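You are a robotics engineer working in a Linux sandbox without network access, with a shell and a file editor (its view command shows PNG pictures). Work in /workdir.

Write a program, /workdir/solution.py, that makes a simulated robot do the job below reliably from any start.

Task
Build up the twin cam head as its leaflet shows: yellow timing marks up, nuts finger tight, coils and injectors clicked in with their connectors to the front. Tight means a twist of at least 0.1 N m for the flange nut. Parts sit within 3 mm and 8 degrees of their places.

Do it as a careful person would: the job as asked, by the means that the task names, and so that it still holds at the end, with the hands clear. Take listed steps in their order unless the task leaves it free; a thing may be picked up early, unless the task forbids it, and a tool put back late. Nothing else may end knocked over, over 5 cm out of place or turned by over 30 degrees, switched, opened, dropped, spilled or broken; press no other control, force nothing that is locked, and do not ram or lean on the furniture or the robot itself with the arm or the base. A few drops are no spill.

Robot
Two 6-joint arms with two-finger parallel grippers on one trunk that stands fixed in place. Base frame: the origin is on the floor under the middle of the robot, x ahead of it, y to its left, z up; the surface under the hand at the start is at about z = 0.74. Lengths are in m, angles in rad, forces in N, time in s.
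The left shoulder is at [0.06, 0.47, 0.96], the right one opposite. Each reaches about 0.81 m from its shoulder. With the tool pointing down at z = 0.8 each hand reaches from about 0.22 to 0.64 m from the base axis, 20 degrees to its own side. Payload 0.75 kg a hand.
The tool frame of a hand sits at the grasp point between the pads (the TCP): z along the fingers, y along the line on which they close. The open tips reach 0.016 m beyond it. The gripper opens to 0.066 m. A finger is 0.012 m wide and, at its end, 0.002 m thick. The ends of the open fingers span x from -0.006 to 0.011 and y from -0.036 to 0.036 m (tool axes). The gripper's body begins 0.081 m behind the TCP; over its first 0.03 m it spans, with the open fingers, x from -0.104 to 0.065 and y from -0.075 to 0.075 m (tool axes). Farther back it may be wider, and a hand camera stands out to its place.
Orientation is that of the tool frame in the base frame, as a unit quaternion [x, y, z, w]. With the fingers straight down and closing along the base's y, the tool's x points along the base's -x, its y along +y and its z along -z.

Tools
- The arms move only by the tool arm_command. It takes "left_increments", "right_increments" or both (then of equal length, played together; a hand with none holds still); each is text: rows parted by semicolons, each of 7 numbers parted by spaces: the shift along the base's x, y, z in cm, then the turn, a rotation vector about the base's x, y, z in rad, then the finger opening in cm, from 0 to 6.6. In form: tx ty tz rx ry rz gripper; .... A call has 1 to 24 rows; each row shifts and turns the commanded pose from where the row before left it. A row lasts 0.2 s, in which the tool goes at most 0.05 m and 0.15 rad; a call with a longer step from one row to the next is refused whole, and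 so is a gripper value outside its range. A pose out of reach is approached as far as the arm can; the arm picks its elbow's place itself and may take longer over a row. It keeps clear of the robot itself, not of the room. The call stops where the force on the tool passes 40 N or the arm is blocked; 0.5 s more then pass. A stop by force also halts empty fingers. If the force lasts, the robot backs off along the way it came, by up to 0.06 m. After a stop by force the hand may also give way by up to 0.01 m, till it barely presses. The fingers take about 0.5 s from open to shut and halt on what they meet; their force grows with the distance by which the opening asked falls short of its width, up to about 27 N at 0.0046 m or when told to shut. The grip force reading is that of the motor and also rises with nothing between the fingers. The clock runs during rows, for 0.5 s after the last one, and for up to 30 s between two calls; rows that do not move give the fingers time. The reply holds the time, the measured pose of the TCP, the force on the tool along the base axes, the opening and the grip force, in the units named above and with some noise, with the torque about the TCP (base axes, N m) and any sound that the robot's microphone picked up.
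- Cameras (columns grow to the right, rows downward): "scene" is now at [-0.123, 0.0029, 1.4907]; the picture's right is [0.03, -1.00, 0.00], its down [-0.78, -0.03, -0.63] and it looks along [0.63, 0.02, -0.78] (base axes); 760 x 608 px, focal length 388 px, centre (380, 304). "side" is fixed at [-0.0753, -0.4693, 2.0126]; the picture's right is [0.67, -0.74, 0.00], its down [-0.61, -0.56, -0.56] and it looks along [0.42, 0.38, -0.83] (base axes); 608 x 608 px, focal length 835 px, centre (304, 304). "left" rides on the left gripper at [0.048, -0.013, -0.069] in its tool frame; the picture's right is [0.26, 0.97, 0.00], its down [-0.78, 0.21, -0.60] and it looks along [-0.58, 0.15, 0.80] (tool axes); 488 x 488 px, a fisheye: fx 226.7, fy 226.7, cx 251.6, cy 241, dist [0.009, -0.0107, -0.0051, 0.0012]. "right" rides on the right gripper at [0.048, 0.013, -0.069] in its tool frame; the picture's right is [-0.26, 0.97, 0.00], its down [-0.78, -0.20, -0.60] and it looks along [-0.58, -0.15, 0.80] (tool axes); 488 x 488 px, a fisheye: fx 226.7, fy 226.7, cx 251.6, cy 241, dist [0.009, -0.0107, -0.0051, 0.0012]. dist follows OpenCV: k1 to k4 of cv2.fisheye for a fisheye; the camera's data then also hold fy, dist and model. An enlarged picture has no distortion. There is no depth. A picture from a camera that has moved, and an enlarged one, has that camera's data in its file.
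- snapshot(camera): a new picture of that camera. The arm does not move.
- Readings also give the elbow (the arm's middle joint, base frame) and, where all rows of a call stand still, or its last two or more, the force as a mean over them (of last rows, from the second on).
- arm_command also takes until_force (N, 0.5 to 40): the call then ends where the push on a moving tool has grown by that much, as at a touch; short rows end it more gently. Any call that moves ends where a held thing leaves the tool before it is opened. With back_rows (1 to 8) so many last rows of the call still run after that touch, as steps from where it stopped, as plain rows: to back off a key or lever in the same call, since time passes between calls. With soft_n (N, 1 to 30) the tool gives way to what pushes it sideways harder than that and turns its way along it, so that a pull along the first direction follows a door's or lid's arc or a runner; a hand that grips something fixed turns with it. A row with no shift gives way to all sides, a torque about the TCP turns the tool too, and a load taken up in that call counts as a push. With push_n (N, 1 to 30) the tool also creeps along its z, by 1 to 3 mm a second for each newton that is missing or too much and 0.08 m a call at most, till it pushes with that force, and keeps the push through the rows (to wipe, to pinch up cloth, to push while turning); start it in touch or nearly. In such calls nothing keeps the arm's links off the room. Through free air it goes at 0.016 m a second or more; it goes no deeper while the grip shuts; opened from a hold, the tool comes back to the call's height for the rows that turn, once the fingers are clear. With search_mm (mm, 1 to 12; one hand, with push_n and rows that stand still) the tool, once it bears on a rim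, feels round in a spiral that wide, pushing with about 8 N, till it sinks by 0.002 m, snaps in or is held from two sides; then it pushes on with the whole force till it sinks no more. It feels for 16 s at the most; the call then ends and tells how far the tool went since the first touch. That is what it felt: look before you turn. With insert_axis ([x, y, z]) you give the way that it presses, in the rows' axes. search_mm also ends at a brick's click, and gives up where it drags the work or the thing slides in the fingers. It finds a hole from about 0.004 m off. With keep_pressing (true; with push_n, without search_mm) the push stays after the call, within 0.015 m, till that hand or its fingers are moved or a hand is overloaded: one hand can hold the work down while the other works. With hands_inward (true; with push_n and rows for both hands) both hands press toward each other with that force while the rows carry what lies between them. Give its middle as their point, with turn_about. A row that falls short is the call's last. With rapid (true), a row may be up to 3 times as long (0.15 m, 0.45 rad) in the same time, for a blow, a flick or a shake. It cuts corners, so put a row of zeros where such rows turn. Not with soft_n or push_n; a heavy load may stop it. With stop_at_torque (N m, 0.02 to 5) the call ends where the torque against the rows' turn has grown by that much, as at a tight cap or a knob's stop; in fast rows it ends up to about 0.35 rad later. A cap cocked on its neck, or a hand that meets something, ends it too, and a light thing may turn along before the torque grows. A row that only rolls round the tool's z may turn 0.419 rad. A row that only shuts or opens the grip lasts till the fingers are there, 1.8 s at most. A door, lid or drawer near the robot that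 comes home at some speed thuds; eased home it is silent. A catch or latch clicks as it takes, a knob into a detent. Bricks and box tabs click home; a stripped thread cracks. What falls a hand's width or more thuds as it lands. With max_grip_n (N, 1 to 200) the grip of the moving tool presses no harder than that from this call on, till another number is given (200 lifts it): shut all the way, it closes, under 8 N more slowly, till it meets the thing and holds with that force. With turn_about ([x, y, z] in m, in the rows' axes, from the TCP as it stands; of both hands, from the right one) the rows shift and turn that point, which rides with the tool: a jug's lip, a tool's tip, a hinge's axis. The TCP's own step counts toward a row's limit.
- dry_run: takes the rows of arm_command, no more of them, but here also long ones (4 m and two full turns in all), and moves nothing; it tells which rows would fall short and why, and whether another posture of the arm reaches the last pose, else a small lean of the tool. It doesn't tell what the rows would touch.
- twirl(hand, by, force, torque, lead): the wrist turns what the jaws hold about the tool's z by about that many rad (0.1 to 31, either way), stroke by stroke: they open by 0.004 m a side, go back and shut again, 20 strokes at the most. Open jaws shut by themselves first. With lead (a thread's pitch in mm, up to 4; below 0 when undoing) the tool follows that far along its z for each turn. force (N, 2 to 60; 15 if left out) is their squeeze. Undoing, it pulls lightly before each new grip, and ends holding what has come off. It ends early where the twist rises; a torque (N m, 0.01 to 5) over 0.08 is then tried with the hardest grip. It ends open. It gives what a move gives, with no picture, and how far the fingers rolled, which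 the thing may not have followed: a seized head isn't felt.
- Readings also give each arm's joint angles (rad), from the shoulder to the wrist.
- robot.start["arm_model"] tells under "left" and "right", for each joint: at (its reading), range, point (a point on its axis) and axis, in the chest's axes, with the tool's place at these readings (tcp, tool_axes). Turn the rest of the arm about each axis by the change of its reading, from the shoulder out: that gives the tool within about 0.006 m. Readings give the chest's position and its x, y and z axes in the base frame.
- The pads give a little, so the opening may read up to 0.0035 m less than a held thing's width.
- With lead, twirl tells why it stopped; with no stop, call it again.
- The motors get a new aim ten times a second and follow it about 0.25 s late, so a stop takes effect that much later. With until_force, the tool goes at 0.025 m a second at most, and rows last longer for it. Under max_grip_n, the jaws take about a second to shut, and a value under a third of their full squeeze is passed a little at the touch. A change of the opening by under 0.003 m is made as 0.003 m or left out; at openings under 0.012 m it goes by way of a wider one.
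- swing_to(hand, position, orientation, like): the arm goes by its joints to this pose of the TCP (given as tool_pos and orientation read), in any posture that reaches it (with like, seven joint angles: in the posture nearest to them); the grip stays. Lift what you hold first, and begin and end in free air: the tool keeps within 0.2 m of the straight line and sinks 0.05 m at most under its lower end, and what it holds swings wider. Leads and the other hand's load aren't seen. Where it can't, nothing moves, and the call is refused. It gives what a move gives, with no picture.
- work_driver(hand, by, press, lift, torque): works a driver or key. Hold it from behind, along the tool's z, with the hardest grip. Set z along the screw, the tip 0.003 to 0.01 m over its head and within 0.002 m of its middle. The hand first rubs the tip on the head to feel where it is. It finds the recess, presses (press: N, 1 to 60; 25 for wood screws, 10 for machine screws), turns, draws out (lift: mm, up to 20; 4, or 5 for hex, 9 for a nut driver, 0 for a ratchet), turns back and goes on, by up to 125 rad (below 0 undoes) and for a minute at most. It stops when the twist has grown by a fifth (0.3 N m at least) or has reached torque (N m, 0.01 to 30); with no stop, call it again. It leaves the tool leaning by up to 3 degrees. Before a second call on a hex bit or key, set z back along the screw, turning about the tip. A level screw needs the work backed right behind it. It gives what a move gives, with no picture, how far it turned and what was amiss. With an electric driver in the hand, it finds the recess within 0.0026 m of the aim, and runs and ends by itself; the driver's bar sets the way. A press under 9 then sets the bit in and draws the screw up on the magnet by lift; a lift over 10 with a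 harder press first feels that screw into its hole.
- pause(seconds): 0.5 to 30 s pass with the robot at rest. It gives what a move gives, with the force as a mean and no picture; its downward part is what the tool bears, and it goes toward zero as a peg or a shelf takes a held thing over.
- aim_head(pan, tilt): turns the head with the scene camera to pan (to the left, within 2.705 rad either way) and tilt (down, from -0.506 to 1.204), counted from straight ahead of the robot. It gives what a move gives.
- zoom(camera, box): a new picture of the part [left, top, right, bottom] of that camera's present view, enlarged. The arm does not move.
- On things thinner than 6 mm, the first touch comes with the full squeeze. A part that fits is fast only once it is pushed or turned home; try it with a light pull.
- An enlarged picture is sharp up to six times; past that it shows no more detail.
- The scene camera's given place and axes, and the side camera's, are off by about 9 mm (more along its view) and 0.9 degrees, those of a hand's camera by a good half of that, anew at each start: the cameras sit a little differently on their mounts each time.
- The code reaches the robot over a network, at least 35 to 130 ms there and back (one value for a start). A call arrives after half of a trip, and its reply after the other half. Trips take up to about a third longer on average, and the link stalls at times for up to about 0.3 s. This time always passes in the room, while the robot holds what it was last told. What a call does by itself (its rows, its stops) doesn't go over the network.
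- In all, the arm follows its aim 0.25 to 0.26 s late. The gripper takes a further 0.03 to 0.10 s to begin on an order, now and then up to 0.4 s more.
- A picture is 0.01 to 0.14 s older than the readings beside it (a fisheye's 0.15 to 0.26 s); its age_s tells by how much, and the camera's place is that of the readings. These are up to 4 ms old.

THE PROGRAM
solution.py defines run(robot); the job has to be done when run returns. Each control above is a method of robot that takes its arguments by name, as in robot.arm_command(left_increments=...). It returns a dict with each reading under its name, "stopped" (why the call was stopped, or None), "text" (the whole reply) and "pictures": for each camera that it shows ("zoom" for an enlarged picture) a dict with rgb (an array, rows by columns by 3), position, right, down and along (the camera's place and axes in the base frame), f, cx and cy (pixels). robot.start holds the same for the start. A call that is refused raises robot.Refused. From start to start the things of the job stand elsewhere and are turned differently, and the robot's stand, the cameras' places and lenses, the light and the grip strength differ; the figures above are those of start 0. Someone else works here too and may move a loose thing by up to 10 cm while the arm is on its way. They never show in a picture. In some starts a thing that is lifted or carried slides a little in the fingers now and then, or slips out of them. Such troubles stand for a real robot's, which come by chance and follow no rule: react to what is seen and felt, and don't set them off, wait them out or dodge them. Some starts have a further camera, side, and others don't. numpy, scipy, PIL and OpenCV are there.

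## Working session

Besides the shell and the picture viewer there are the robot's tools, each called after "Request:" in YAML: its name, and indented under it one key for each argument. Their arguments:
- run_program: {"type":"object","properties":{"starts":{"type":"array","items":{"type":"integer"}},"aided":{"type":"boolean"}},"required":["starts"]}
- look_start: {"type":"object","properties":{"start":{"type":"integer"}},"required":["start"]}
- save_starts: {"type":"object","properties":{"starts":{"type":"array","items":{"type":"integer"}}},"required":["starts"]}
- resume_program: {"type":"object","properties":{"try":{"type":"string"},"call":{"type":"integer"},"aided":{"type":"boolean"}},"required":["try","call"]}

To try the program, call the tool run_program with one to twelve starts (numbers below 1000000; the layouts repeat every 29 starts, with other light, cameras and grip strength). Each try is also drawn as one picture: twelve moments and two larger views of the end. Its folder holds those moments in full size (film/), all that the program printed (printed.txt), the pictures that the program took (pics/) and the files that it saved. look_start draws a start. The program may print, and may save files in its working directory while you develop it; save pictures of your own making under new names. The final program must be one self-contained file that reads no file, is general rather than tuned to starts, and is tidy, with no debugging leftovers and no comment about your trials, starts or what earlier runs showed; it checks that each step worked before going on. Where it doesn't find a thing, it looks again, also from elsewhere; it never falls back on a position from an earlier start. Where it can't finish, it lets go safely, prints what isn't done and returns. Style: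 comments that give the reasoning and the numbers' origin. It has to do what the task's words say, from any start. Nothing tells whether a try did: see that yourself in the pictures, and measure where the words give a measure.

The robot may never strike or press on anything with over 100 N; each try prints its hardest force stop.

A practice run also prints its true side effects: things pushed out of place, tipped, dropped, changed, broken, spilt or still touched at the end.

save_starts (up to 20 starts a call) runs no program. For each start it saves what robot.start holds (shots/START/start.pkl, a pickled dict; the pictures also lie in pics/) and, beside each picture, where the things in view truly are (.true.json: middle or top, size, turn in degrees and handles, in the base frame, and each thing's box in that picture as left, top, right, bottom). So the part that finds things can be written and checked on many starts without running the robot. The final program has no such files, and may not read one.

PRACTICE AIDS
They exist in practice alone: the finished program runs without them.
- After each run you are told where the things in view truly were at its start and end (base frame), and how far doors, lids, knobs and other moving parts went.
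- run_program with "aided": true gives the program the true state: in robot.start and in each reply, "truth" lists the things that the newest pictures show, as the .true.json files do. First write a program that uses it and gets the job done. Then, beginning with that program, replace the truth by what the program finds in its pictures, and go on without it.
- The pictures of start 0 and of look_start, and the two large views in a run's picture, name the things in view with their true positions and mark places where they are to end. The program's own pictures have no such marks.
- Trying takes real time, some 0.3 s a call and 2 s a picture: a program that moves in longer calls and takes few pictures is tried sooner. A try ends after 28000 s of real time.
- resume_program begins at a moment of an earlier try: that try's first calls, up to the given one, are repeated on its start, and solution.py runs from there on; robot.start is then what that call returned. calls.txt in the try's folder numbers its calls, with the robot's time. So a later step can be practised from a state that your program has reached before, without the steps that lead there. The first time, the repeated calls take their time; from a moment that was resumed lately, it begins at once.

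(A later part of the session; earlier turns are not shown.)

```bash
cd /workdir && sed -n 1,240p src/i_cell.py
```

```text
# ---------------------------------------------------------------- handling

def backed(hand, by):
    """The hand drawn back from a grasp: upwards as far as the fingers' faces let it."""
    return shift(*by * unit(Z - hand[2, 1] * hand[:3, 1])) @ hand


class Cell:
    """The two arms, the scene camera and all that is known to stand on the bench."""

    def __init__(self, robot):
        self.robot = robot
        self.left, self.right = Arm(robot, "left"), Arm(robot, "right")
        self.scene = None
        self.things = []        # everything that a hand must keep clear of
        self.marks = []         # those of them whose places are sure enough to steer by

    def others(self, *parts):
        return [b for b in self.things if b not in parts and b.parent is None]

    def parts(self):
        return [b for b in self.things if isinstance(b, Part)]

    def mark(self, part, sure):
        self.marks = [b for b in self.marks if b is not part] + [part] * sure

    def park(self, *arms):
        """To the side, where the arm hides nothing of the kit and is out of the other's way."""
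        for arm in arms:
            side = 1 if arm is self.left else -1
            goal = pose((270, 30 + side * 590, 980), aim(0))
            if np.linalg.norm(difference(goal, arm.hand.T)[:3]) > 40:
                travel(arm, goal, self.others())

    # -- choosing poses

    def merit(self, arm, hand, opening, obstacles, rise=30):
        """1 for a pose that is easy to reach and has 4 mm of room, less for a worse one."""
        askew = abs(wrap(arm.kinematics.bearing(hand[:3, 3]) - azimuth_of(hand)))
        if askew > 140 * DEG:
            return -9.0
        least = min(ease(arm, shift(z=z) @ hand) for z in {0, rise})
        if least > 0:
            room = clearance(apply(hand, hand_points(arm, opening)), obstacles, 4) / 4
            least = least * room if room > 0 else room
        return least - 0.1 * askew * abs(least)

    def merit_at(self, arm, part, T, grasp, opening=None, rise=30):
        near = [b for b in self.others(part) if np.linalg.norm(b.T[:3, 3] - T[:3, 3]) < 330]
        return self.merit(arm, T @ grasp, opening or part.opening - 3, near + [Body("", T, part.shape)], rise)

    def best_turn(self, arm, part, T, grasp):
        """The best of the ways to have the part at T in this grasp, and its merit."""
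        merits = [self.merit_at(arm, part, T @ S, grasp) for S in part.turns]
        return T @ part.turns[np.argmax(merits)], max(merits)

    def best_grasp(self, arm, part, places, grasps):
        """The grasp that serves best at all these places of the part; earlier ones are preferred."""
        best, choice = -np.inf, None
        for k, grasp in enumerate(grasps):
            worst = np.inf
            for T in places:
                if worst > best:
                    worst = min(worst, self.best_turn(arm, part, T, grasp)[1] - 0.15 * k / len(grasps))
            if worst > best:
                best, choice = worst, grasp
        if grasps: log(' grasp', part.name, arm.side, 'merit %.2f' % best, 'tool', choice[:3, 2], choice[:3, 3])
        return choice, best

    def free_spot(self, arm, part):
        """A spot on the bench with room for the part: from the right hand about equally near both shoulders,
        from the left hand near its own, where it tilts the farthest either way."""
        middle = np.array((340, 0) if arm is self.right else (390, 340))
        spots = sorted(itertools.product(range(-60, 81, 20), range(-80, 81, 20)), key=np.linalg.norm)
        points, others = skin(Body("", part.on_bench(turn(part.stage_yaw * Z)), part.shape)), self.others(part)
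        return max(middle + spots, key=lambda spot: clearance(points + (*spot, 0), others, 45, bench=False))

    def resting(self, arm, part, grasp, spot, limit=np.inf):
        """How to put down a part in this grasp: as nearly upright as the hand can, or else on its side with its top
        away from the arm, whence it is the easiest to right.  Returns the degrees still amiss, and the pose."""
        keel, options = part.keel(grasp), []
        for lean, sign, off in itertools.product(part.leans, (1, -1), range(-180, 180, 20)):
            if part.waists and lean > 45:
                yaw, amiss = arm.kinematics.bearing(np.r_[spot, 0]) + np.pi * (sign < 0), lean + 0.3 * abs(off)
            else:
                yaw, amiss = part.stage_yaw + yaw_of(keel), lean + 0.45 * abs(wrap(off, 360 / len(part.turns)))
            if (lean or sign > 0) and amiss < limit:
                options.append((amiss, turn((yaw + off * DEG) * Z) @ turn(part.pitch * X) @ turn(sign * lean * DEG * Y) @ inv(keel)))
        best = (limit, None)
        for amiss, T in sorted(options, key=lambda option: option[0]):
            if amiss < best[0] and (T @ grasp)[2, 2] < -0.5:
                T = part.on_bench(T, spot) if part.socket is None or lean_of(T) > 0.1 else pose(part.socket + 6 * Z, T[:3, :3])
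                merit = self.merit_at(arm, part, T, grasp, part.narrow * (lean_of(T) > 0.3))
                if merit > 0.08:
                    best = min(best, (amiss + 50 * max(0, 0.6 - merit), T), key=lambda option: option[0])
        return best

    def approach(self, arm, part, grasp, opening):
        """The least merit on the way into this grasp, at that opening."""
        least = 1.0
        for back in (0, 12, 28, 50):
            if least > 0:
                least = min(least, self.merit_at(arm, part, part.T, inv(part.T) @ backed(part.T @ grasp, back), opening - 1.5, 0))
        return least

    def righting_move(self, part):
        """The arm, the grasp and the opening that get a part the farthest towards where the left hand can take it.
        In a tight place that counts less than a safe grasp, and after a miss chance has a say."""
        grasps = [g for g in part.righting_grasps() if (part.T @ g)[2, 2] < -0.55 and abs((part.T @ g)[2, 1]) < 0.72]
        best, options = (np.inf, None, None), []
        for arm, grasp in itertools.product((self.left, self.right), grasps):
            merit = self.approach(arm, part, grasp, part.narrow)
            if merit > 0.05:
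                risk = 150 * max(0, 0.55 - merit) + 30 * (part.T @ grasp)[2, 1] ** 2 + 20 * part.misses * arm.random.random()
                options.append((risk - 2 * np.clip(apply(inv(grasp), part.middle) @ -Z, 0, 3), arm, grasp))
        spots = {arm: self.free_spot(arm, part) for arm in (self.left, self.right)}
        for risk, arm, grasp in sorted(options, key=lambda option: option[0]):
            if risk < best[0]:
                amiss, T = self.resting(arm, part, grasp, spots[arm], best[0] - risk)
                if T is not None and np.linalg.norm(difference(T, part.T) / np.repeat((30, 0.3), 3)) > 1:
                    best = (risk + amiss, arm, grasp)
        _, arm, grasp = best
        if arm is None:
            raise Trouble(f"no hand can get at the {part.name}")
        log(' righting', part.name, arm.side, '%.0f' % best[0], len(grasps), len(options), 'merit %.2f' % self.approach(arm, part, grasp, part.narrow), 'tool', (part.T @ grasp)[:3, 2], 'closing', (part.T @ grasp)[:3, 1], 'at', grasp[:3, 3], 'lean %.0f' % (lean_of(part.T) / DEG))
        return arm, grasp, max((part.opening, part.narrow), key=lambda opening: self.approach(arm, part, grasp, opening))

    # -- looking

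    def look(self, arm, part, doubts):
        """Find the hand and the part anew in the hand's pictures.  Returns how well the part shows."""
        marks = [b for b in self.marks if b is not part]
        wide = arm.snapshot()
        sighted = sight(arm, marks, wide)
        span = 2 * wide.f * (part.reach + 22) / np.linalg.norm(part.centre - arm.camera.world[:3, 3])
        views = [wide] + ([arm.zoom(wide, wide.project(part.centre), span)] if span < 300 else [])
        obstacles, believed, hand = arm.fingers + self.others(), part.T, arm.hand.T
        doubts = as_covariance(doubts)
        if not sighted and part is not arm.held:        # then the part takes up the hand's error too
            doubts = doubts + level_doubts(part.T, 2, 0)
        tie, doubts = likeliest(views[-1], part, doubts, obstacles)
        free = {part: doubts} | ({arm.hand: arm.calibration.doubt(arm.q) * 4} if sighted else {})
        fit = Fit(views, marks * bool(sighted) + [part], free, obstacles, (2, 1.5, 1, 1), {part: tie})
        show(fit, part.name)
        quality = fit.quality([part], views[-1])
        log('  look', part.name, 'marks', sighted and round(fit.quality(marks), 2), 'part %.2f %.2f' % (quality, fit.quality([part])), six(to_six(inv(believed) @ part.T)), 'hand', six(difference(arm.hand.T, hand)))
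        if quality < 0.35:
            part.T = believed
        if sighted:
            arm.seen(fit.covariance[arm.hand])
        return quality

    def spot(self, part):
        """Check with the scene camera that the part is about where it was, and make its place exact."""
        view, believed, others = self.scene.view(part.centre, part.reach + 60), part.T, self.others(part)
        doubts = level_doubts(part.T, 3, max(part.lying[5], 0.02) * (part.lying[5] > 0.001), 0.3)
        doubts += as_covariance((0, 0, 0, *part.lying[3:5], 0))
        cast_about([view], [part], part, doubts, others, blurs=(6, 3, 2), tries=1500)
        fit = Fit([view], [part], {part: doubts}, others, (4, 2.5, 1.5, 1, 1), {part: believed})
        show(fit, 'spot_' + part.name)
        log('  spot', part.name, '%.2f' % fit.quality(), six(difference(part.T, believed)))
        if fit.quality() < part.plain:
            part.T = believed
        return fit.quality() >= part.plain

    def find(self, wanted):
        """Make sure of a part's place, and of those of the other waiting parts wherever the picture has changed."""
        self.park(self.left, self.right)
        overview = self.scene.overview()
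        changes = {part: Change(part.before, overview) for part in self.parts() if not part.placed}
        for part, change in changes.items():
            share = np.mean(change.at(skin(part)) > 12)
            if share > 0.1: log('   changed', part.name, part.centre, '%.2f' % share)
            if share > 0.4 or (part is wanted and part not in self.marks):
                part.fallen = part.fallen or part.misses > 0 or not self.spot(part)
            if not part.fallen and np.linalg.norm(part.centre - part.origin) < 4:
                part.before = overview
        dump_case(self, wanted, overview)     # DEV
        for part in sorted(changes, key=lambda part: -part.reach):
            if part.fallen:
                self.search(part, changes[part])
        if wanted.fallen:
            raise Trouble(f"the {wanted.name} is nowhere to be seen")

    def sites(self, part, change, others):
        """Points near which the part may be, and how near.  They lie on the lines of sight along which something has
        changed, wherever these pass just over a surface, and lastly below where the part was last seen."""
        def surfaces(line):
            line = line[(gaps(line, others) < 16) & (gaps(line, others) > 0)]
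            while len(line):
                yield line[0]
                line = line[line[:, 2] > line[0, 2] + part.rise + 12]

        last, eye, heights = part.centre, self.scene.camera.T[:3, 3], BENCH + np.arange(14, 160, 4)
        found = [(130, last, 20)]
        for pixel, half in change.patches():
            line = draw_to(change.view.on_level(pixel, BENCH), eye, heights)
            emptied = np.linalg.norm(draw_to(line[0], eye, part.origin[2]) - part.origin) < half
            for k, point in enumerate(surfaces(line[~hidden(line, eye, others)])):
                if self.allowed(point) and half < 250:
                    unlikely = np.linalg.norm((point - last)[:2]) + 100 * (emptied + k + (half < 0.5 * part.reach))
                    found.append((unlikely, point, abs(half - 0.7 * part.reach) + 15))
        found = [site[1:] for site in sorted(found, key=lambda site: site[0])[:6]]
        below = np.array([(*last[:2], z) for z in heights])
        return found + [(point, 120) for point in surfaces(below) if point[2] > BENCH + 40][:1] + [(below[0], 140)]

    def views_of(self, middle, reach, others):
        """The scene camera's view of all within that reach of a point, and two from a hand, from other sides."""
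        def worth(hand):
            eye = apply(hand, arm.camera.T[:3, 3])
            apart = min(np.linalg.norm(unit(eye - middle) - unit(view.camera.T[:3, 3] - middle)) for view in views)
            return min(apart, 0.8) - np.mean(hidden(ring, eye, others))

        def keep(view):
            view.camera = Body("camera", view.camera.world)
            views.append(view)

        self.park(self.left, self.right)
        views, arm, far = [], self.left if middle[1] > 0 else self.right, np.clip(2.2 * reach, 200, 320)
        keep(self.scene.view(middle, reach + 30))
        ring = np.vstack([polygon(middle, radius, 8) for radius in (0.2 * reach, 0.5 * reach)])
        # The point is to show a little beyond the fingertips, where the open fingers hide the least.
        back = shift(*far * np.array((0.2, 0, -1)) - arm.camera.T[:3, 3])
        hands = [pose(middle, aim(arm.kinematics.bearing(middle) + turned * DEG, tilt * DEG)) @ back
                 for turned in range(-100, 101, 20) for tilt in (-25, -10, 5, 15, 25, 35, 45)]
        hands = [T for T in hands if self.merit(arm, T, 66, others, 0) > 0.25 and clearance(apply(T, hand_points(arm, 66)), others) > 15]
        for _ in range(2 * bool(hands)):
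            arm.opening = 66
            travel(arm, max(hands, key=worth), others)
            wide = arm.snapshot()
            if fit := sight(arm, self.marks, wide):
                arm.seen(fit.covariance[arm.hand])
            keep(arm.zoom(wide, wide.project(middle), min(2 * wide.f * (reach + 10) / far, 320)))
        return views

    def search(self, part, change):
        """Look for a part that has fallen or is not where it was."""
        self.mark(part, False)
```

```bash
cd /workdir && sed -n 241,460p src/i_cell.py
```

```text
        others = self.others(*[b for b in self.parts() if b.fallen])
        best = last = Trial(0, 0, part.T)
        for middle, loose in self.sites(part, change, others):
            views, part.T = self.views_of(middle, loose + part.reach, others), last.T
            dump_site(self, part, views, middle, loose)     # DEV
            if len(views) > 1:
                trial = recognise(views, part, middle, loose, others)
                part.T = trial.T; show(Fit(views, [part], {}, others, (1,)), 'find_' + part.name)     # DEV
                log('   site', middle, '%.0f' % loose, '-> %.2f' % trial.quality, part.centre, 'lean %.0f' % (lean_of(part.T) / DEG))
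                best = max(best, trial, key=lambda trial: trial.quality)
            if best.quality > part.plain + 0.05:
                break
        part.fallen = best.quality < part.plain - 0.1
        part.T = last.T if part.fallen else best.T
        part.settle(others)
        log('  not found' if part.fallen else '  FOUND', part.name, '%.2f' % best.quality, part.askew, part.centre, 'z', part.T[:3, 2], truth_of(self, part))

    # -- picking and placing

    def pick(self, arm, part, grasp, opening):
        """Take the part in this grasp and lift it clear, unless a close look shows that it lies otherwise."""
        self.mark(part, False)
        arm.opening, planned = opening, part.T @ grasp
        travel(arm, backed(planned, 28), self.others())
        if self.look(arm, part, part.doubts()) < 0.4 and not part.misses:       # after a miss, three views have just shown it
            raise Trouble(f"the {part.name} is not where it was")
        goal = part.T @ grasp
        if np.linalg.norm(difference(goal, planned) / np.repeat((8, 8 * DEG), 3)) > 1:
            return
        arm.go(backed(goal, 14), pace=8)
        arm.sink(np.zeros(3), goal[:3, 3], 1.3, back=unit(backed(goal, 1)[:3, 3] - goal[:3, 3]), tries=7)
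        log('  at', six(difference(arm.hand.T, goal)))
        if np.linalg.norm(difference(arm.hand.T, goal)[:3]) > 3.5:
            self.let_go(arm, opening)
            raise Trouble(f"the fingers do not get to the {part.name}")
        arm.grip(0)
        log('  grip %.1f' % arm.width, six(difference(arm.hand.T, goal)), arm.reply[arm.side + '_grip_force'])
        if not min(part.widths) - 3.5 < arm.width < max(part.widths) + 1.5:     # the pads give up to 3.5 mm
            self.let_go(arm, opening)
            raise Trouble(f"the fingers missed the {part.name}")
        part.home, part.misses = part.T, 0
        part.attach(arm.hand)
        part.T[1, 3] -= apply(part.T, grasp[:3, 3])[1]      # the fingers centre what they hold
        arm.held = part
        if part.weight:
            arm.bear(part.weight)
        arm.go(shift(z=25) @ arm.hand.T, pace=8, free=False)
        log('  lifted', six(difference(arm.hand.T, goal)), arm.force, 't', arm.reply['t'], 'call', self.robot.n)

    def let_go(self, arm, opening, lengthwise=False):
        """Open the fingers and draw them back: upwards, or along their length where something overhangs them."""
        part, arm.held = arm.held, None
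        if part:
            if part.weight:
                arm.bear(0)
            part.attach(None)
        arm.grip(opening)
        arm.go(within_reach(arm, arm.hand.T @ shift(z=-55) if lengthwise else backed(arm.hand.T, 28)), pace=10)

    def set_down(self, arm, T):
        """Lower the held part to that pose on the bench, till it bears."""
        part = arm.held
        travel(arm, shift(z=14) @ T @ inv(part.T), self.others())
        self.look(arm, part, part.gripped)
        arm.go(shift(z=10) @ T @ inv(part.T), pace=8)
        for _ in range(8):
            before = part.world[2, 3]
            height = before - T[2, 3]
            arm.slide(part.T[:3, 3], (0, 0, -np.clip(height - 3, 3, 6)), upright=1, free=False)
            log('   lower', six(difference(part.world, T)), arm.force[2])
            if before - part.world[2, 3] < 0.8:
                break
        if part.world[2, 3] - T[2, 3] > 9:      # the lowest thing, a nut, is 13 mm high
            raise Trouble(f"something is in the way of the {part.name}")

    def put_down(self, arm):
        """Put what the hand holds on the bench, or in its place in the stand, as nearly upright as it can."""
        part = arm.held
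        if part.weight > 3:     # the shoulder can lift that much only nearer to itself
            arm.go(shift(x=min(0, 480 - part.centre[0]), z=10) @ arm.hand.T, pace=10)
        amiss, T = self.resting(arm, part, inv(part.T), self.free_spot(arm, part))
        if T is None:
            raise Trouble(f"there is no way to put the {part.name} down")
        log(' put down', part.name, '%.0f' % amiss, T[:3, 3], 'lean %.0f' % (lean_of(T) / DEG), 'tool', (T @ inv(part.T))[:3, 2])
        if part.socket is not None and lean_of(T) < 0.1:        # the stand's holes are 16 mm deep
            self.put_in(arm, shift(z=10) @ T, -part.length * Z, 7, part.gripped)
            T = shift(z=-6) @ T
            self.let_go(arm, part.opening, lengthwise=True)
        else:
            self.set_down(arm, T)
            T = pose((*part.world[:2, 3], T[2, 3]), T[:3, :3])
            self.let_go(arm, part.narrow if lean_of(T) > 0.3 else part.opening)
        part.T, part.askew, part.fallen = T, False, lean_of(T) > 8 * DEG or part.socket is not None

    def take(self, part, places, grasps):
        """Get the part into the left hand, in a grasp that will also do at those places.  Where it can't, the
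        right hand fetches the part, or a hand puts it down in a better way."""
        enough = min(self.best_grasp(self.left, part, places, grasps)[1], 0.45) - 0.25     # some seats are tight in any grasp
        for moves in range(8):
            if part is self.left.held:
                return
            grasp, merit = self.best_grasp(self.left, part, [part.T, *places], grasps)
            if merit > enough and self.best_grasp(self.left, part, [part.T], grasps)[1] > (0.1 if moves or not part.fetch else 0.6):
                part.T = self.best_turn(self.left, part, part.T, grasp)[0]
                self.park(self.right)
                part.ready = True
                self.pick(self.left, part, grasp, part.opening)
                continue
            spot = part.on_bench(turn(part.stage_yaw * Z) @ turn(part.pitch * X), self.free_spot(self.right, part))
            arm, (grasp, merit) = self.right, self.best_grasp(self.right, part, [part.T, spot], part.fetch)
            if merit > 0:
                part.T, opening = self.best_turn(arm, part, part.T, grasp)[0], part.opening
            else:
                arm, grasp, opening = self.righting_move(part)
            self.park(self.right if arm is self.left else self.left)
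            part.ready = False
            self.pick(arm, part, grasp, opening)
            if arm.held:
                self.put_down(arm)
                self.find(part)
        raise Trouble(f"no hand can get at the {part.name}")

    def enter(self, arm, points, rims, depth, within):
        """Lower these points of the held part through these rims, that deep.  A part that stops
        short is lifted out again: pushing on would only skid it or wedge it."""
        part = arm.held
        local = apply(part.T, points)
        # A touch at the rim skids outwards, which leads in only from the near side.
        rims = rims - 0.25 * unit((arm.hand.T[:3, 3] - arm.kinematics.shoulder) * (1, 1, 0))
        arm.sink(local, rims, within, above=1.8)
        misses = np.reshape(rims - apply(arm.hand.T, local), (-1, 3))
        log('   poised', -misses.ravel())
        stuck = 0
        for _ in range(9):
            before = misses[:, 2].mean()
            if before > depth:
                return True
            if stuck > 2 or (stuck and before < 0.5):
                break
            if stuck:       # caught in the mouth, on an edge
                arm.press(local.reshape(-1, 3).mean(0), 2 + stuck, 1.5 * stuck)
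            else:
                misses[:, :2] *= 0.6
                misses[:, 2] = -min(max(4, 3.5 - before), max(depth + 2 - before, 3))
                arm.slide(local, misses, free=False)
            misses = np.reshape(rims - apply(arm.hand.T, local), (-1, 3))
            log('   press' if stuck else '   down', -misses.ravel(), arm.force[2])
            stuck = stuck + 1 if misses[:, 2].mean() < before + 0.7 else 0
        return misses[:, 2].mean() > depth

    def put_in(self, arm, mouth, points, depth, doubts, within=0.7):
        """Bring the held part to the pose where these points of it meet their rims, and on by that depth."""
        part = arm.held
        travel(arm, shift(z=14) @ mouth @ inv(part.T), self.others())
        for _ in range(4):
            self.look(arm, part, doubts)
            for height in (10, 8, 6):       # the shifts that follow leave the turn as it is
                arm.go(shift(z=height) @ mouth @ inv(part.T), pace=8)
                log('  go miss', six(difference(part.world, shift(z=height) @ mouth)))
                if np.linalg.norm(difference(part.world, mouth)[3:]) < 0.6 * DEG:
                    break
            done = self.enter(arm, points, apply(mouth, points), depth, within)
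            log('  ENTER', done, six(difference(part.world, mouth)), 'call', self.robot.n)
            if done:
                return
            arm.go(shift(z=14) @ mouth @ inv(part.T), pace=5, free=False)
        raise Trouble(f"the {part.name} does not go in")

    def push_down(self, arm, part, forces):
        """Press on the part's top with the shut fingertips."""
        bearing = arm.kinematics.bearing(part.top) / DEG
        goal = max((hold(part.top, tilt, bearing + turned) for turned in (0, -20, 20) for tilt in (32, 40, 24)),
                   key=lambda T: min(self.merit(arm, shift(z=4) @ T, 0, self.others()), 0.8))
        arm.opening = 0
        travel(arm, shift(z=10) @ goal, self.others())
        arm.sink(np.zeros(3), goal[:3, 3], 1.0, above=2)
        for _ in range(3):
            before = arm.hand.T[2, 3]
            arm.slide(np.zeros(3), (0, 0, -2.5), free=False)
            if before - arm.hand.T[2, 3] < 1:
                break
        arm.snap_in(4 * X, forces)
        arm.go(within_reach(arm, backed(arm.hand.T, 30)), pace=8, free=False)
        arm.grip(36)

    def inspect(self, arm, part, T, doubts):
        """How far off that pose the part shows: from where the hand is, and then from other sides."""
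        for turned in (None, 0, 30, -30, 10):
            part.T = T
            if turned is not None:
                azimuth = arm.kinematics.bearing(part.centre) + turned * DEG
                sights = [pose(part.top, aim(azimuth, tilt * DEG)) @ shift(z=-back) for back in (30, 50) for tilt in (35, 45, 25, 55)]
                arm.opening = 36
                travel(arm, max(sights, key=lambda T: min(self.merit(arm, T, 44, self.others(), 0), 0.6)), self.others())
            if np.linalg.norm(arm.hand.T[:3, 3] - part.top) < 80 and self.look(arm, part, doubts) > 0.4:
                yield difference(part.T, T)

    def check_seated(self, arm, part, seat, doubts, proud=2.2):
        """Look that the part lies in its seat; from then on it serves as a mark.  One that has caught
        on the way down is given a push, and failing that it has to be picked up again."""
        pushed = False
        for miss in self.inspect(arm, part, seat, doubts):
            log('  SEATED?', part.name, six(miss))
            if np.linalg.norm(miss[:2]) < 2 and miss[2] < proud and np.linalg.norm(miss[3:]) < 6 * DEG:
                part.T = seat
                return self.mark(part, True)
            if not pushed and np.linalg.norm(miss[:2]) < 2.5:
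                self.push_down(arm, part, (4, 7))
                pushed = True
        part.placed = False
        raise Trouble(f"the {part.name} is not in its seat")
```

```bash
cd /workdir && cat src/j_job.py src/z_run.py
```

```text
# ---------------------------------------------------------------- the job

class Job(Cell):
    """The leaflet's steps.  The head is within the left arm's reach only, so the right one fetches."""

    def allowed(self, point):
        """Whether a part may be taken from there.  The kit lies round the head; farther off stands other
        work, with nuts of its own."""
        return NEAREST < point[0] < FARTHEST and (not self.things or np.linalg.norm((point - self.head.T[:3, 3])[:2]) < 660)

    def survey(self):
        """Find the kit with the scene camera; if something is missing, look again from another angle
        and with another guess at the camera's height."""
        self.park(self.left, self.right)
        for setting in ((0, 0.85, 0), (0.15, 0.75, 25), (-0.15, 0.95, -25), (0, 0.9, 0)):
            self.scene = Scene(self.robot, *setting)
            try:
                return self.find_kit(self.scene.tiles())
            except Trouble as trouble:
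                log(trouble)
                missing = trouble
        raise missing

    def find_kit(self, tiles):
        views, self.things = [view for view, _ in tiles], []
        self.head, tray, stand, cradle = fixtures = [
            Body(name, np.eye(4), shape()) for name, shape in
            (("head", head_shape), ("tray", tray_shape), ("stand", stand_shape), ("cradle", cradle_shape))]
        self.tappets = [Tappet(shift(x, y, 2.8), tray) for x in (28, -28) for y in (-78, -26, 26, 78)]
        self.injectors = [Injector(shift(0, y, 66.4), stand) for y in (82, 36)]
        self.coils = [Coil(shift(0, y, 109.2), stand) for y in (-18, -78)]
        self.camshafts = [Camshaft(shift(x, 0, 33.4), cradle) for x in (-32, 32)]
        stock = self.tappets + self.injectors + self.coils + self.camshafts
        for k, fixture in enumerate(fixtures):
            bodies = [fixture] + [part for part in stock if part.parent is fixture]
            plans = [Plan(view, middle, 360, 2) for view, middle in tiles]
            if not any(locate(plans, bodies, rests, self.things, self.allowed, 3, up=3 if k else 10) > 0.62
                       for rests in np.array_split(standing(3), 15)):
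                raise Trouble(f"the {fixture.name} is nowhere to be seen")
            self.things += bodies
            q = self.scene.level(views, fixtures[:k + 1], self.things)
            log('level', fixture.name, '%.2f' % q, six(to_six(fixture.T)))
        for part in stock:
            part.attach(None)
        Fit(views, stock, {part: part.lying for part in stock}, self.things, (3, 2, 1.5, 1))
        for part in self.injectors + self.coils:
            part.socket = part.T[:3, 3]
        self.marks = list(self.things)
        self.bridges, self.nuts = [Bridge(), Bridge()], [Nut() for _ in STUDS]
        for parts, step, yaws in ((self.bridges, 3, standing(3, 180)), (self.nuts, 1.2, standing(15, 60))):
            plans = [Plan(view, middle, 330, step) for view, middle in tiles]
            for part in parts:
                if locate(plans, [part], yaws, self.things, self.allowed) < part.plain - 0.05:
                    raise Trouble(f"a {part.name} is nowhere to be seen")
                log('found', part.name, six(to_six(shift(595, 125, 740) @ inv(self.head.T) @ part.T)))
                self.things.append(part)
        for shaft in self.camshafts:
            red, _, blue = views[1].colours(views[1].project(shaft.T[:3, 3] + 8 * Z))
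            shaft.side = 1 if red > blue else -1       # blue goes to the inlet's side, red to the exhaust's
            log('band', red, blue)
        for parts in (self.camshafts, self.bridges, self.nuts):     # the near ones lie in the way of the far ones
            parts.sort(key=lambda part: part.centre[0])
        overview = self.scene.overview()
        for part in self.parts():
            part.origin, part.before = part.centre, overview

    def calibrate(self):
        """Teach each arm where its hand truly is, from its camera's views of the kit."""
        head = self.head.T[:3, 3]
        sights = {self.left: ((-145, 205, 190, -20, 15), (-65, 95, 190, -30, 35), (5, 25, 190, -45, 45)),
                  self.right: ((-175, -375, 190, 20, 20), (-75, -225, 190, 45, 35), (-55, -375, 160, 15, 25))}
        for arm, poses in sights.items():
            if find_camera_mount(arm).quality() < 0.7:
                raise Trouble(f"the {arm.side} camera does not show the fingers")
            arm.opening, good = 36, 0
            for *offset, azimuth, tilt in poses * 2:
                arm.go(pose(head + offset, aim(azimuth * DEG, tilt * DEG)))
                before = arm.hand.T
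                fit = sight(arm, self.marks, arm.snapshot())
                log('sight', fit and round(fit.quality(), 2), six(difference(arm.hand.T, before)))
                if fit:
                    arm.seen(fit.covariance[arm.hand])
                    good += 1
                if good == 3:
                    break
            else:
                raise Trouble(f"the {arm.side} camera does not show the kit")
            self.park(arm)

    # -- the steps

    def fit_tappet(self, tappet, seat):
        """It is let go when 10 mm deep, and slides down the rest of its 13 mm."""
        arm = self.left
        if not tappet.placed:
            self.take(tappet, [shift(z=2) @ seat], tappet.fit)
            seat = shift(z=-2) @ self.best_turn(arm, tappet, shift(z=2) @ seat, inv(tappet.T))[0]
            self.put_in(arm, shift(z=13) @ seat, np.zeros(3), 9.5, tappet.gripped)
            tappet.placed = True
            self.let_go(arm, 35)
            arm.go(within_reach(arm, shift(z=20) @ arm.hand.T), pace=10)
        self.check_seated(arm, tappet, seat, (0.3, 0.3, 3, 0.02, 0.02, 0.001))

    def fit_camshaft(self, shaft, seat):
        arm = self.left
        if not shaft.placed:
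            self.take(shaft, [seat], shaft.fit)
            self.lay_in(shaft, seat)
            shaft.placed = True
            self.let_go(arm, 33)
        self.check_seated(arm, shaft, seat, (1, 1, 2, 0.01, 0.05, 0.01))
        self.park(arm)
        if not shaft.agrees(self.scene.view(apply(seat, 122 * Y), 80)):     # its tail fits either way up
            shaft.T, shaft.placed = seat @ turn(np.pi * Y), False
            raise Trouble("the camshaft's timing mark is not up")

    def lay_in(self, shaft, seat):
        """Its flat tail meets its slot 14.5 mm above the saddles, with 2 mm of play, and 7 mm above them
        its thrust collars have as much between the bearing walls.  It is lined up before each."""
        arm, ends = self.left, np.array([(0, -115, 0), (0, 95, 0)])

        def lower(heights, highest, within):
            for height in heights:
                arm.go(shift(z=height) @ seat @ inv(shaft.T), pace=4, free=height > 16)
                log('   lower', height, six(difference(shaft.world, seat)), arm.force)
                misses = apply(shaft.world, ends) - apply(seat, ends)
                if misses[:, 2].max() < highest and np.abs(misses[:, :2]).max() < within:
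                    break
            return misses[:, 2].max() < highest

        travel(arm, shift(z=42) @ seat @ inv(shaft.T), self.others())
        for _ in range(5):
            self.look(arm, shaft, shaft.gripped)
            lower((32, 25, 22, 19, 20, 19), 23, 1.2)
            if lower((10, 9, 8), 12.5, 1.0) and lower((1, -1), 3, 2):
                return
            arm.go(shift(z=30) @ seat @ inv(shaft.T), pace=4, free=False)
        raise Trouble("the camshaft does not go in")

    def fit_bridge(self, bridge, seat):
        arm, rise = self.left, STUD_TIP - SADDLE
        if not bridge.placed:
            self.take(bridge, [seat], bridge.fit)
            seat = self.best_turn(arm, bridge, seat, inv(bridge.T))[0]
            self.put_in(arm, shift(z=rise) @ seat, np.array([(-70, 0, 0), (70, 0, 0)]), rise - 2, bridge.gripped)
            bridge.placed = True
            self.let_go(arm, 28)
        self.check_seated(arm, bridge, seat, (1, 1, 2, 0.01, 0.02, 0.01))

    def plan_strokes(self, nut, seat):
        """The fingers' tilt, and the longest swing round the stud that the arm then manages with ease.
        Closing fingers turn a nut on by the 15 degrees that bring its flats in line, so a swing of 45
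        degrees takes it from flat to flat."""
        arm, plans = self.left, []
        near = [b for b in self.others(nut) if np.linalg.norm(b.T[:3, 3] - seat[:3, 3]) < 200]
        for swing, tilt in itertools.product((45, 105), range(20, 57, 2)):
            hands = [shift(z=z) @ seat @ turn(a * swing * DEG * Z) @ nut_grasp(tilt) for a, z in ((-0.5, 0), (0, 8), (0.5, 8))]
            least = min(ease(arm, T) for T in hands)
            if least > 0:
                room = min(clearance(apply(T, hand_points(arm, 28)), near, 3) for T in hands)
                plans.append((min(least, 0.7) + swing / 400 * (least > 0.45) - (room < 1.5) - tilt / 2000, tilt, swing * DEG))
        if not plans:
            raise Trouble("a stud is out of reach")
        log(' strokes', max(plans)[:2], max(plans)[2] / DEG)
        return max(plans)[1:]

    def fit_nut(self, nut, started):
        arm, foot = self.left, started[:3, 3] - NUT_TRAVEL * Z
        seat = pose(foot, rot(arm.kinematics.bearing(foot) * Z))
        tilt, swing = self.plan_strokes(nut, seat)
        if nut.placed:
            nut.placed = next(self.inspect(arm, nut, nut.T, (0.3, 0.3, 2.5, 0.003, 0.003, 0.25)), None) is not None
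            if not nut.placed:
                raise Trouble("the nut is not on its stud")
            nut.T = pose(foot + np.clip(nut.T[2, 3] - foot[2], 0, NUT_TRAVEL) * Z, nut.T[:3, :3])
            start = shift(z=nut.T[2, 3] - foot[2]) @ seat @ turn(swing / 2 * Z) @ nut_grasp(tilt)
            arm.opening = 28
            travel(arm, within_reach(arm, backed(start, 20)), self.others())
            arm.go(backed(start, 8), pace=6)
            arm.sink(np.zeros(3), start[:3, 3], 1.3, back=unit(backed(start, 1)[:3, 3] - start[:3, 3]), tries=5)
        else:
            self.take(nut, [], [nut_grasp(min(tilt, 54))])
            self.start_nut(nut, seat)
        try:
            self.run_down(nut, seat, nut_grasp(tilt), swing)
        finally:
            self.let_go(arm, 28)

    def start_nut(self, nut, seat):
        """Its chamfer takes the stud's tip 2 mm deep, before the threads meet."""
        arm, started = self.left, shift(z=NUT_TRAVEL) @ seat
        self.put_in(arm, shift(z=2) @ started, np.zeros(3), 1.0, nut.gripped, within=0.6)
        arm.slide(nut.T[:3, 3], (0, 0, -2), free=False)
        self.look(arm, nut, nut.gripped)
        miss = difference(nut.world, started)
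        log('  ON?', six(miss))
        if not -0.9 < miss[2] < 1.3 or np.linalg.norm(miss[:2]) > 2.5:
            arm.go(shift(z=14) @ arm.hand.T, pace=5, free=False)
            raise Trouble("the nut is not on its stud")
        nut.attach(None)
        arm.held, nut.placed, nut.T = None, True, started

    def run_down(self, nut, seat, grasp, swing):
        """Turn the nut, stroke by stroke, till it is down and stays put while the fingers are dragged
        round its corners.  That takes about 0.2 N m, and forces them apart by up to 2 mm."""
        arm, foot, middle = self.left, seat[:3, 3], yaw_of(seat)
        height, unseen, seen, stuck, last, bias = nut.T[2, 3] - foot[2], 0.0, None, 0, False, np.zeros(3)
        for count in range(90):
            # The last strokes end at two angles in turn: a nut that follows them can't look unmoved.
            last = last or height < 0.5
            angle = wrap(azimuth_of(arm.hand.T) - middle) + swing / 2 - 14 * DEG * (last and count % 2)
            while angle > 5 * DEG and ease(arm, about(foot, -angle) @ arm.hand.T) < -0.2:
                angle -= 3 * DEG
            arm.orbit(arm.hand.T, foot, -angle, PITCH * angle / (2 * np.pi), free=False, opening=0, push=np.r_[-Z, 0, 0, 0])
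            if not NUT_FLATS - 3.5 < arm.width < NUT_FLATS + 3:     # it measures 15 mm across its corners
                raise Trouble("the fingers missed the nut")
            forced, drop, yaw = arm.width > NUT_FLATS, PITCH * (angle + 15 * DEG) / (2 * np.pi), azimuth_of(arm.hand.T)
            height, unseen = max(height - drop, 0), unseen + drop
            nut.T = pose(foot + height * Z, rot(yaw * Z))
            log('  stroke %.0f w %.1f h %.1f' % (angle / DEG, arm.width, height), 't', arm.reply['t'], end=' ')
            if height < 1.0:
                swing = 45 * DEG
            goal = shift(z=height) @ seat @ turn(swing / 2 * Z) @ grasp
            back = wrap(middle - azimuth_of(arm.hand.T)) + swing / 2
            arm.orbit(about(foot, -back) @ shift(*bias) @ goal, foot, back, opening=28)
            bias = np.clip(bias - 0.4 * (arm.hand.T - goal)[:3, 3], -2, 2)
            log('back', (arm.hand.T - goal)[:3, 3])
            if unseen > PITCH or forced or last:
                unseen = 0.0
                if self.look(arm, nut, (0.3, 0.3, 0.7, 0.003, 0.003, 0.25)) < 0.35:
                    raise Trouble("the nut is not on its stud")
                height = max(height + np.clip(nut.T[2, 3] - foot[2] - 0.3 - height, -0.7, 0.7), 0)     # it looks 0.3 mm too high
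                last = (last or forced) and height < 1.2
                unmoved = last and seen is not None and abs(wrap(yaw_of(nut.T) - seen, 60 * DEG)) < 5 * DEG
                stuck, seen = (stuck + 1) * unmoved, yaw_of(nut.T)
                log('   height %.2f seen %.2f yaw %.0f' % (height, nut.T[2, 3] - foot[2], seen / DEG), stuck, nut_truth(self, arm, foot))
                goal = shift(z=height) @ seat @ turn(swing / 2 * Z) @ grasp
                if stuck == 2:
                    log('  TIGHT')
                    return
            for _ in range(3):
                if np.linalg.norm((goal - arm.hand.T)[:3, 3]) > 1.8:
                    arm.slide(np.zeros(3), (goal - arm.hand.T)[:3, 3], upright=1)
        raise Trouble("the nut does not get tight")

    def click_in(self, part, seat):
        """Push an injector or a coil down its bore till it is heard to snap in: first while holding it, and
        since it slides through the pads at about 20 N, then on its top."""
        arm, mouth, doubts = self.left, shift(z=part.depth) @ seat, (0.5, 0.5, 3, 0.01, 0.01, 0.05)
        if not part.placed:
            self.take(part, [mouth, seat], part.fit)
            # Its dark tip shows well against the bench, but not against the bore.
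            travel(arm, shift(-105, 155, 67 + part.length) @ self.head.T @ inv(part.T), self.others())
            self.look(arm, part, part.gripped)
            self.put_in(arm, mouth, -part.length * Z, min(part.depth - 4, 19), (0.3, 0.1, 0.3, 0.002, 0.002, 0.005), within=0.5)
            part.placed, arm.heard = True, ""
            for short in (14, 3, -1):
                if part.world[2, 3] > seat[2, 3] + short + 1:
                    arm.go(shift(z=short) @ seat @ inv(part.T), pace=6, free=False)
                    log('   deeper', six(difference(part.world, seat)), arm.force)
            arm.snap_in(apply(part.T, -40 * Z), (8, 13, 17, 20))
            self.let_go(arm, part.opening - 2)
        self.check_seated(arm, part, seat, doubts, proud=6)
        if "snap" not in arm.heard:
            self.push_down(arm, part, (5, 10, 15, 19, 22, 25, 27, 29, 29))
            self.check_seated(arm, part, seat, doubts)
        if "snap" not in arm.heard:
            raise Trouble(f"the {part.name} did not click")
        arm.heard = ""

    # -- the whole

    def steps(self):
        """What is to be done with which part, and where on the head, in the leaflet's order."""
        steps = [(self.fit_tappet, part, (*bore, DECK - 13)) for part, bore in zip(self.tappets, BORES)]
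        steps += [(self.fit_camshaft, part, (45 * part.side, 0, SADDLE)) for part in self.camshafts]
        steps += [(self.fit_bridge, part, (0, y, SADDLE)) for part, y in zip(self.bridges, (-95, 95))]
        steps += [(self.fit_nut, part, (*stud, SADDLE + BRIDGE_HEIGHT + NUT_TRAVEL)) for part, stud in zip(self.nuts, STUDS)]
        for parts, places, rim in ((self.injectors, PORTS, BOSS_TOP), (self.coils, WELLS, WELL_TOP)):
            steps += [(self.click_in, part, (*place, rim + part.length - part.depth)) for part, place in zip(parts, places)]
        return [(step, part, self.head.T @ shift(*place)) for step, part, place in steps]

    def do(self, step, part, seat):
        """Try a step again and again, each time from what is then to be seen."""
        for attempt in range(10):
            log('=====', step.__name__, apply(inv(self.head.T), seat[:3, 3]).round(), 'attempt', attempt, 't', max(self.left.reply['t'], self.right.reply['t']), 'call', self.robot.n)
            try:
                self.free_hands(keep=part if attempt % 2 and part.ready else None)
                if not part.placed and part is not self.left.held:
                    self.find(part)
                return step(part, seat)
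            except (Trouble, self.robot.Refused) as trouble:
                log('TROUBLE', trouble, truth_of(self, part))
                report(f"Setback: {trouble}.")
                if part.fallen and np.linalg.norm((part.centre - apply(seat, part.middle))[:2]) < 12:
                    part.T, part.placed, part.fallen = seat, True, False        # it may have dropped into its seat
                elif not (part.fallen or part.placed or part.parent):
                    part.misses += 1
        raise Trouble(f"the {part.name} could not be fitted")

    def free_hands(self, keep=None):
        """Let go of what is in its seat and put down the rest; the left hand may keep one part."""
        for arm in (self.left, self.right):
            if arm.held and arm.held.placed:
                self.let_go(arm, arm.held.opening - 2)
            elif arm.held and not (arm.held is keep and arm is self.left):
                arm.go(within_reach(arm, shift(z=20) @ arm.hand.T), pace=6, free=False)
                self.put_down(arm)

    def leave(self):
        """End with the hands empty and clear.  What can't be put down properly is lowered onto whatever is below."""
        for action in (self.free_hands, self.lower_and_release, lambda: self.park(self.left, self.right)):
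            try:
                action()
            except (Trouble, self.robot.Refused) as trouble:
                print(f"Setback: {trouble}.")

    def lower_and_release(self):
        for arm in (self.left, self.right):
            if arm.held:
                for _ in range(40):
                    before = arm.hand.T[2, 3]
                    if not arm.slide(np.zeros(3), (0, 0, -6), upright=1, free=False) or before - arm.hand.T[2, 3] < 1:
                        break
                self.let_go(arm, arm.held.opening)


def run(robot):
    job, todo = Job(robot), None
    try:
        job.survey()
        job.calibrate()
        todo = job.steps()
        while todo:
            job.do(*todo[0])
            todo.pop(0)
    except (Trouble, robot.Refused) as trouble:
        print(f"Stopped: {trouble}.")
    job.leave()
    if todo == []:
        print("The head is built.")
    else:
        print("Not done:", ", ".join(part.name for _, part, _ in todo) if todo else "all of the job")
```

```bash
cd /workdir && for f in exp/base.py exp/full.py exp/r1.py exp/slip.py exp/dA.py exp/dB.py logwrap.py ep.py l.sh f.sh; do echo "#### $f"; cat $f; done
```

```text
#### exp/base.py


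def draw(view,fit,scale=1.5):
    im=cv2.resize(view.rgb,None,fx=scale,fy=scale,interpolation=cv2.INTER_CUBIC)
    for e in fit.edges:
        if e.view is not view: continue
        for p,a,o,s in zip(e.pixels,e.along,e.offset,e.strength):
            c=(0,255,0) if abs(o)<1 and s>0.15 else (255,0,255)
            p1=((p+0.5-a*1.2)*scale-0.5)*16; p2=((p+0.5+a*1.2)*scale-0.5)*16
            cv2.line(im,tuple(np.round(p1).astype(int)),tuple(np.round(p2).astype(int)),c,1,cv2.LINE_AA,4)
    return im
NSHOW=[0]; MAXBAD=[1]; DUMP=(); CELL=[None]
def show(fit,tag):
    vs=list(dict.fromkeys(e.view for e in fit.edges)); NSHOW[0]+=1; log('  [v%03d]'%NSHOW[0],end='')
    if vs and DUMP and tag in DUMP:
        v=vs[-1]; b=[e.body for e in fit.edges if e.body.name==tag and e.body in fit.free]
        if b: pickle.dump(dict(pic=dict(rgb=v.rgb,f=v.f,cx=v.centre[0],cy=v.centre[1],dist=v.dist,model='fisheye' if v.dist is not None else ''),cam=v.camera.world,part=b[0].world,
            fingers=[f.world for a in (CELL[0].left,CELL[0].right) for f in a.fingers]),open('d%03d_%s.pkl'%(NSHOW[0],tag),'wb'))
    if vs: cv2.imwrite('v%03d_%s.jpg'%(NSHOW[0],tag),np.hstack([draw(v,fit,732/v.rgb.shape[0])[:730] for v in vs])[...,::-1])
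def six(d): return np.r_[d[:3],d[3:]/DEG].round(2)
def nut_truth(c,arm,at):
    if 'truth' not in c.robot.start: return ''
    at=apply(shift(595,125,740)@inv(c.head.T),at)
    tr=[t for t in c.robot.snapshot(camera=arm.side).get('truth',[]) if 'flange nut' in t['name']]
    if not tr: return None
    t=min(tr,key=lambda t:np.linalg.norm(np.array(t['centre'])*1000-at)); return np.array(t['centre'])*1000-at,t['tilt'],t['yaw']
def film(c,tag,at,reach=120):
    v=c.scene.view(at,reach); NSHOW[0]+=1; cv2.imwrite('v%03d_%s.jpg'%(NSHOW[0],tag),v.rgb[...,::-1])
def whole(c,first=0,last=99,skip=()):
    CELL[0]=c; bad=[]
    for k,s in enumerate(c.steps()):
        if first<=k<=last and k not in skip:
            try: c.do(*s)
            except Trouble as t:
                print('FAILED',k,t); log('FAILED',k,t); bad.append(k)
                if len(bad)>MAXBAD[0] or 8<=k<=11: break
                s[1].placed=True
            checkpoint(c,'s%02d'%k)
    c.leave(); film(c,'end',c.head.T[:3,3]+100*Z,170); print('ALL DONE' if not bad else 'NOT DONE',bad)
def truth_of(c,part):
    if 'truth' not in c.robot.start: return ''
    at=apply(shift(595,125,740)@inv(c.head.T),part.centre); key={'camshaft':'camshaft','tappet':'tappet','bridge':'bridge','nut':'flange nut'}.get(part.name,part.name)
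    r=c.robot.snapshot(camera='scene'); NSHOW[0]+=1; cv2.imwrite('v%03d_trouble.jpg'%NSHOW[0],np.asarray(r['pictures']['scene']['rgb'])[...,::-1])
    tr=sorted([t for t in r.get('truth',[]) if key in t['name']],key=lambda t:np.linalg.norm(np.array(t['centre'])*1000-at))[:2]
    return 'v%03d'%NSHOW[0],at.round(),[(np.array(t['centre'])*1000,t['tilt'],t['yaw']) for t in tr]
def report(t): pass
def dump_case(c,wanted,overview):
    if any(p.fallen for p in c.parts()):
        c.case=dict(wanted=wanted,overview=overview); checkpoint(c,'case%d'%c.robot.n); del c.case
def _gs(s): return dict(s.__dict__,smooth=None,fields={})
def dump_site(c,part,views,middle,loose):
    n=c.robot.n; others=c.others(*[b for b in c.parts() if b.fallen]); truth=c.robot.snapshot(camera='scene').get('truth')
    pickle.dump(dict(part=part.name,T=part.T,middle=middle,loose=loose,head=c.head.T,truth=truth,others=[(b.name,b.T) for b in others],views=[(v.rgb,v.f,v.centre,v.camera.T) for v in views]),open('site%d.pkl'%n,'wb')); log('   [site%d]'%n,end='')
#### exp/full.py
def experiment(robot):
    c=Job(robot); c.survey(); c.calibrate(); checkpoint(c,'cal'); whole(c)
#### exp/r1.py
def experiment(robot):
    c=restore(robot,'/workdir/runs/056_start62/ck_case66.pkl'); k=[s[1] for s in c.steps()].index(c.case['wanted'])
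    for p in c.parts(): p.rise=min(p.reach,55); p.misses=0
    whole(c,k,k)
#### exp/slip.py
RND=np.random.default_rng(); _play=Arm.play; _pick=Cell.pick; CHANCE={}; MAXBAD[0]=3
def _p(self,arm,part,grasp):
    _pick(self,arm,part,grasp); arm.slip=None
    if arm.held and not getattr(part,'drops',0) and RND.random()<CHANCE.get(part.name,0):
        arm.slip=0 if RND.random()<0.4 else int(RND.uniform(2,38 if part.weight else 22))
def _pl(self,steps,command,hold=2,opening=None,**o):
    if self.held and getattr(self,'slip',None) is not None and len(steps):
        if self.slip>=len(steps): self.slip-=len(steps)
        else:
            k,self.slip=self.slip,None; self.held.drops=1; w=(self.width+RND.uniform(3.5,6))/10
            rows=[(*s[:3]/10,*s[3:],0) for s in steps[:k]]+[(*s[:3]/10,*s[3:],w) for s in steps[k:k+2*(k>0)]]+[(0,)*6+(w,)]+[(0,)*7]
            log('DROP',self.held.name,k,len(steps),'call',self.robot.n)
            for a in range(0,len(rows),24):
                self.read(self.robot.arm_command(**{self.side+'_increments':';'.join(' '.join('%.5f'%v for v in r) for r in rows[a:a+24])}))
            self.drive.lose(self.q)
            if self.width<min(self.held.widths)-4.5: self.lost()
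            self.grip(0); raise Trouble('did not drop')
    return _play(self,steps,command,hold,opening,**o)
Cell.pick=_p; Arm.play=_pl
#### exp/dA.py
CHANCE.update(tappet=0.7,injector=1,coil=1)
def experiment(robot):
    c=Job(robot); c.survey(); c.calibrate(); checkpoint(c,'cal'); whole(c,skip=range(8,16))
#### exp/dB.py
CHANCE.update(camshaft=0.45,bridge=0.55,nut=0.6)
def _rd(self,nut,*a): pass
Job.run_down=_rd
def experiment(robot):
    c=Job(robot); c.survey(); c.calibrate(); checkpoint(c,'cal'); whole(c,8,15)
#### logwrap.py


# ---- development only
import pickle, time, traceback
np.set_printoptions(precision=2, suppress=True, linewidth=200)
LOG=[]
class Logged:
    def __init__(s,robot): s._r=robot; s.start=robot.start; s.Refused=robot.Refused; s.n=0; s.add('start',{},robot.start)
    def add(s,name,kw,r):
        d={k:v for k,v in r.items() if k not in('pictures',)}; d['call']=name; d['kw']=kw; d['n']=s.n
        d['pictures']={k:{a:b for a,b in p.items() if a!='rgb'} for k,p in r.get('pictures',{}).items()}
        LOG.append(d)
    def __getattr__(s,name):
        f=getattr(s._r,name)
        def call(**kw):
            r=f(**kw); s.n+=1; s.add(name,kw,r); return r
        return call
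def log(*a,**k):
    with open('log.txt','a') as f: print(*a,file=f,**k)
def note(**kw): LOG[-1].setdefault('notes',{}).update(kw)
def run(robot):
    try: experiment(Logged(robot))
    except Exception: print(traceback.format_exc())
    finally: pickle.dump(LOG,open('log.pkl','wb'))
class _P(pickle.Pickler):
    def persistent_id(s,o):
        if isinstance(o,Logged): return 'robot'
        if isinstance(o,type) and globals().get(o.__name__) is o and o.__module__==__name__: return 'class '+o.__name__
    def reducer_override(s,o):
        if type(o).__module__==__name__ and not isinstance(o,(type,Logged)) and hasattr(o,'__dict__') and not callable(o): return (object.__new__,(type(o),),_gs(o) if isinstance(o,View) else o.__dict__)
        return NotImplemented
def checkpoint(cell,name):
    with open('ck_%s.pkl'%name,'wb') as f: _P(f).dump((cell,cell.robot.n))
    log('== checkpoint',name,'call',cell.robot.n)

def _ss(s,d): s.__dict__.update(d); s.fields={}; s.smooth=cv2.GaussianBlur(s.rgb.astype(np.float32),(0,0),0.7)
View.__setstate__=_ss
def restore(robot,path):
    class U(pickle.Unpickler):
        def persistent_load(s,p): return robot if p=='robot' else globals()[p[6:]]
    cell,robot.n=U(open(path,'rb')).load(); return cell
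#### ep.py
"""ep.py RUN... : one line per slip episode"""
import sys,re
K={'slipped':'slip','not where':'NW','no hand':'NH','not reach':'REACH','stopped on':'STOP','do not get':'NG','missed':'MISS','nowhere':'NS','not in its seat':'SEAT','not go in':'NI','in the way':'WAY','no way':'NOWAY','did not click':'NC','not on its stud':'STUD','did not drop':'ND'}
for run in sys.argv[1:]:
    ep=None; L=open(f'/workdir/runs/{run}/log.txt').read().split('\n')
    for i,l in enumerate(L):
        l=l.replace('np.float64','').replace('array','')
        if 'LOST' in l and ep is None: ep=[run[-2:],'L%d'%(i+1),l.split()[1],'from',','.join(str(round(float(v))) for v in re.findall(r'-?\d+\.\d*',l)[:3])]; continue
        if ep is None: continue
        if 'FOUND' in l:
            v=re.findall(r'-?\d+\.\d*',l); ep.append('F%s(%d,%d,%d|%d)'%(v[0][1:],*[round(float(x)) for x in v[1:4]],round(57.3*__import__('math').acos(max(-1,min(1,float(v[6])))))))
        elif l.startswith('TROUBLE'): ep.append(next((b for a,b in K.items() if a in l),l[8:40]))
        elif l.startswith(' put down'): ep.append('put'+re.search(r'lean (\d+)',l)[1])
        elif l.startswith('FAILED'): ep.append('**FAILED**')
        elif 'checkpoint s' in l: print(*[e for k,e in enumerate(ep) if not(k==5 and e=='slip')]); ep=None
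#### l.sh
#!/bin/bash
# l.sh RUN FROM N
sed -n "$2,$(($2+$3))p" runs/$1/log.txt | sed 's/np.float64//g; s/array//g; s/np.True_/T/g; s/np.False_/F/g; s/  */ /g' | cut -c1-${4:-170} | grep -v "guess \|seam\|changed\|patch\|checkpoint case"
#### f.sh
#!/bin/bash
# f.sh RUN PATTERN BEFORE AFTER [nth]
n=$(grep -n "$2" runs/$1/log.txt | sed -n "${5:-1}p" | cut -d: -f1); [ -z "$n" ] && { echo none; exit; }
a=$((n-$3)); [ $a -lt 1 ] && a=1
sed -n "$a,$((n+$4))p" runs/$1/log.txt | sed 's/np.float64//g; s/array//g; s/np.True_/T/g; s/np.False_/F/g; s/  */ /g' | cut -c1-170 | grep -v "guess [0-9]"
```

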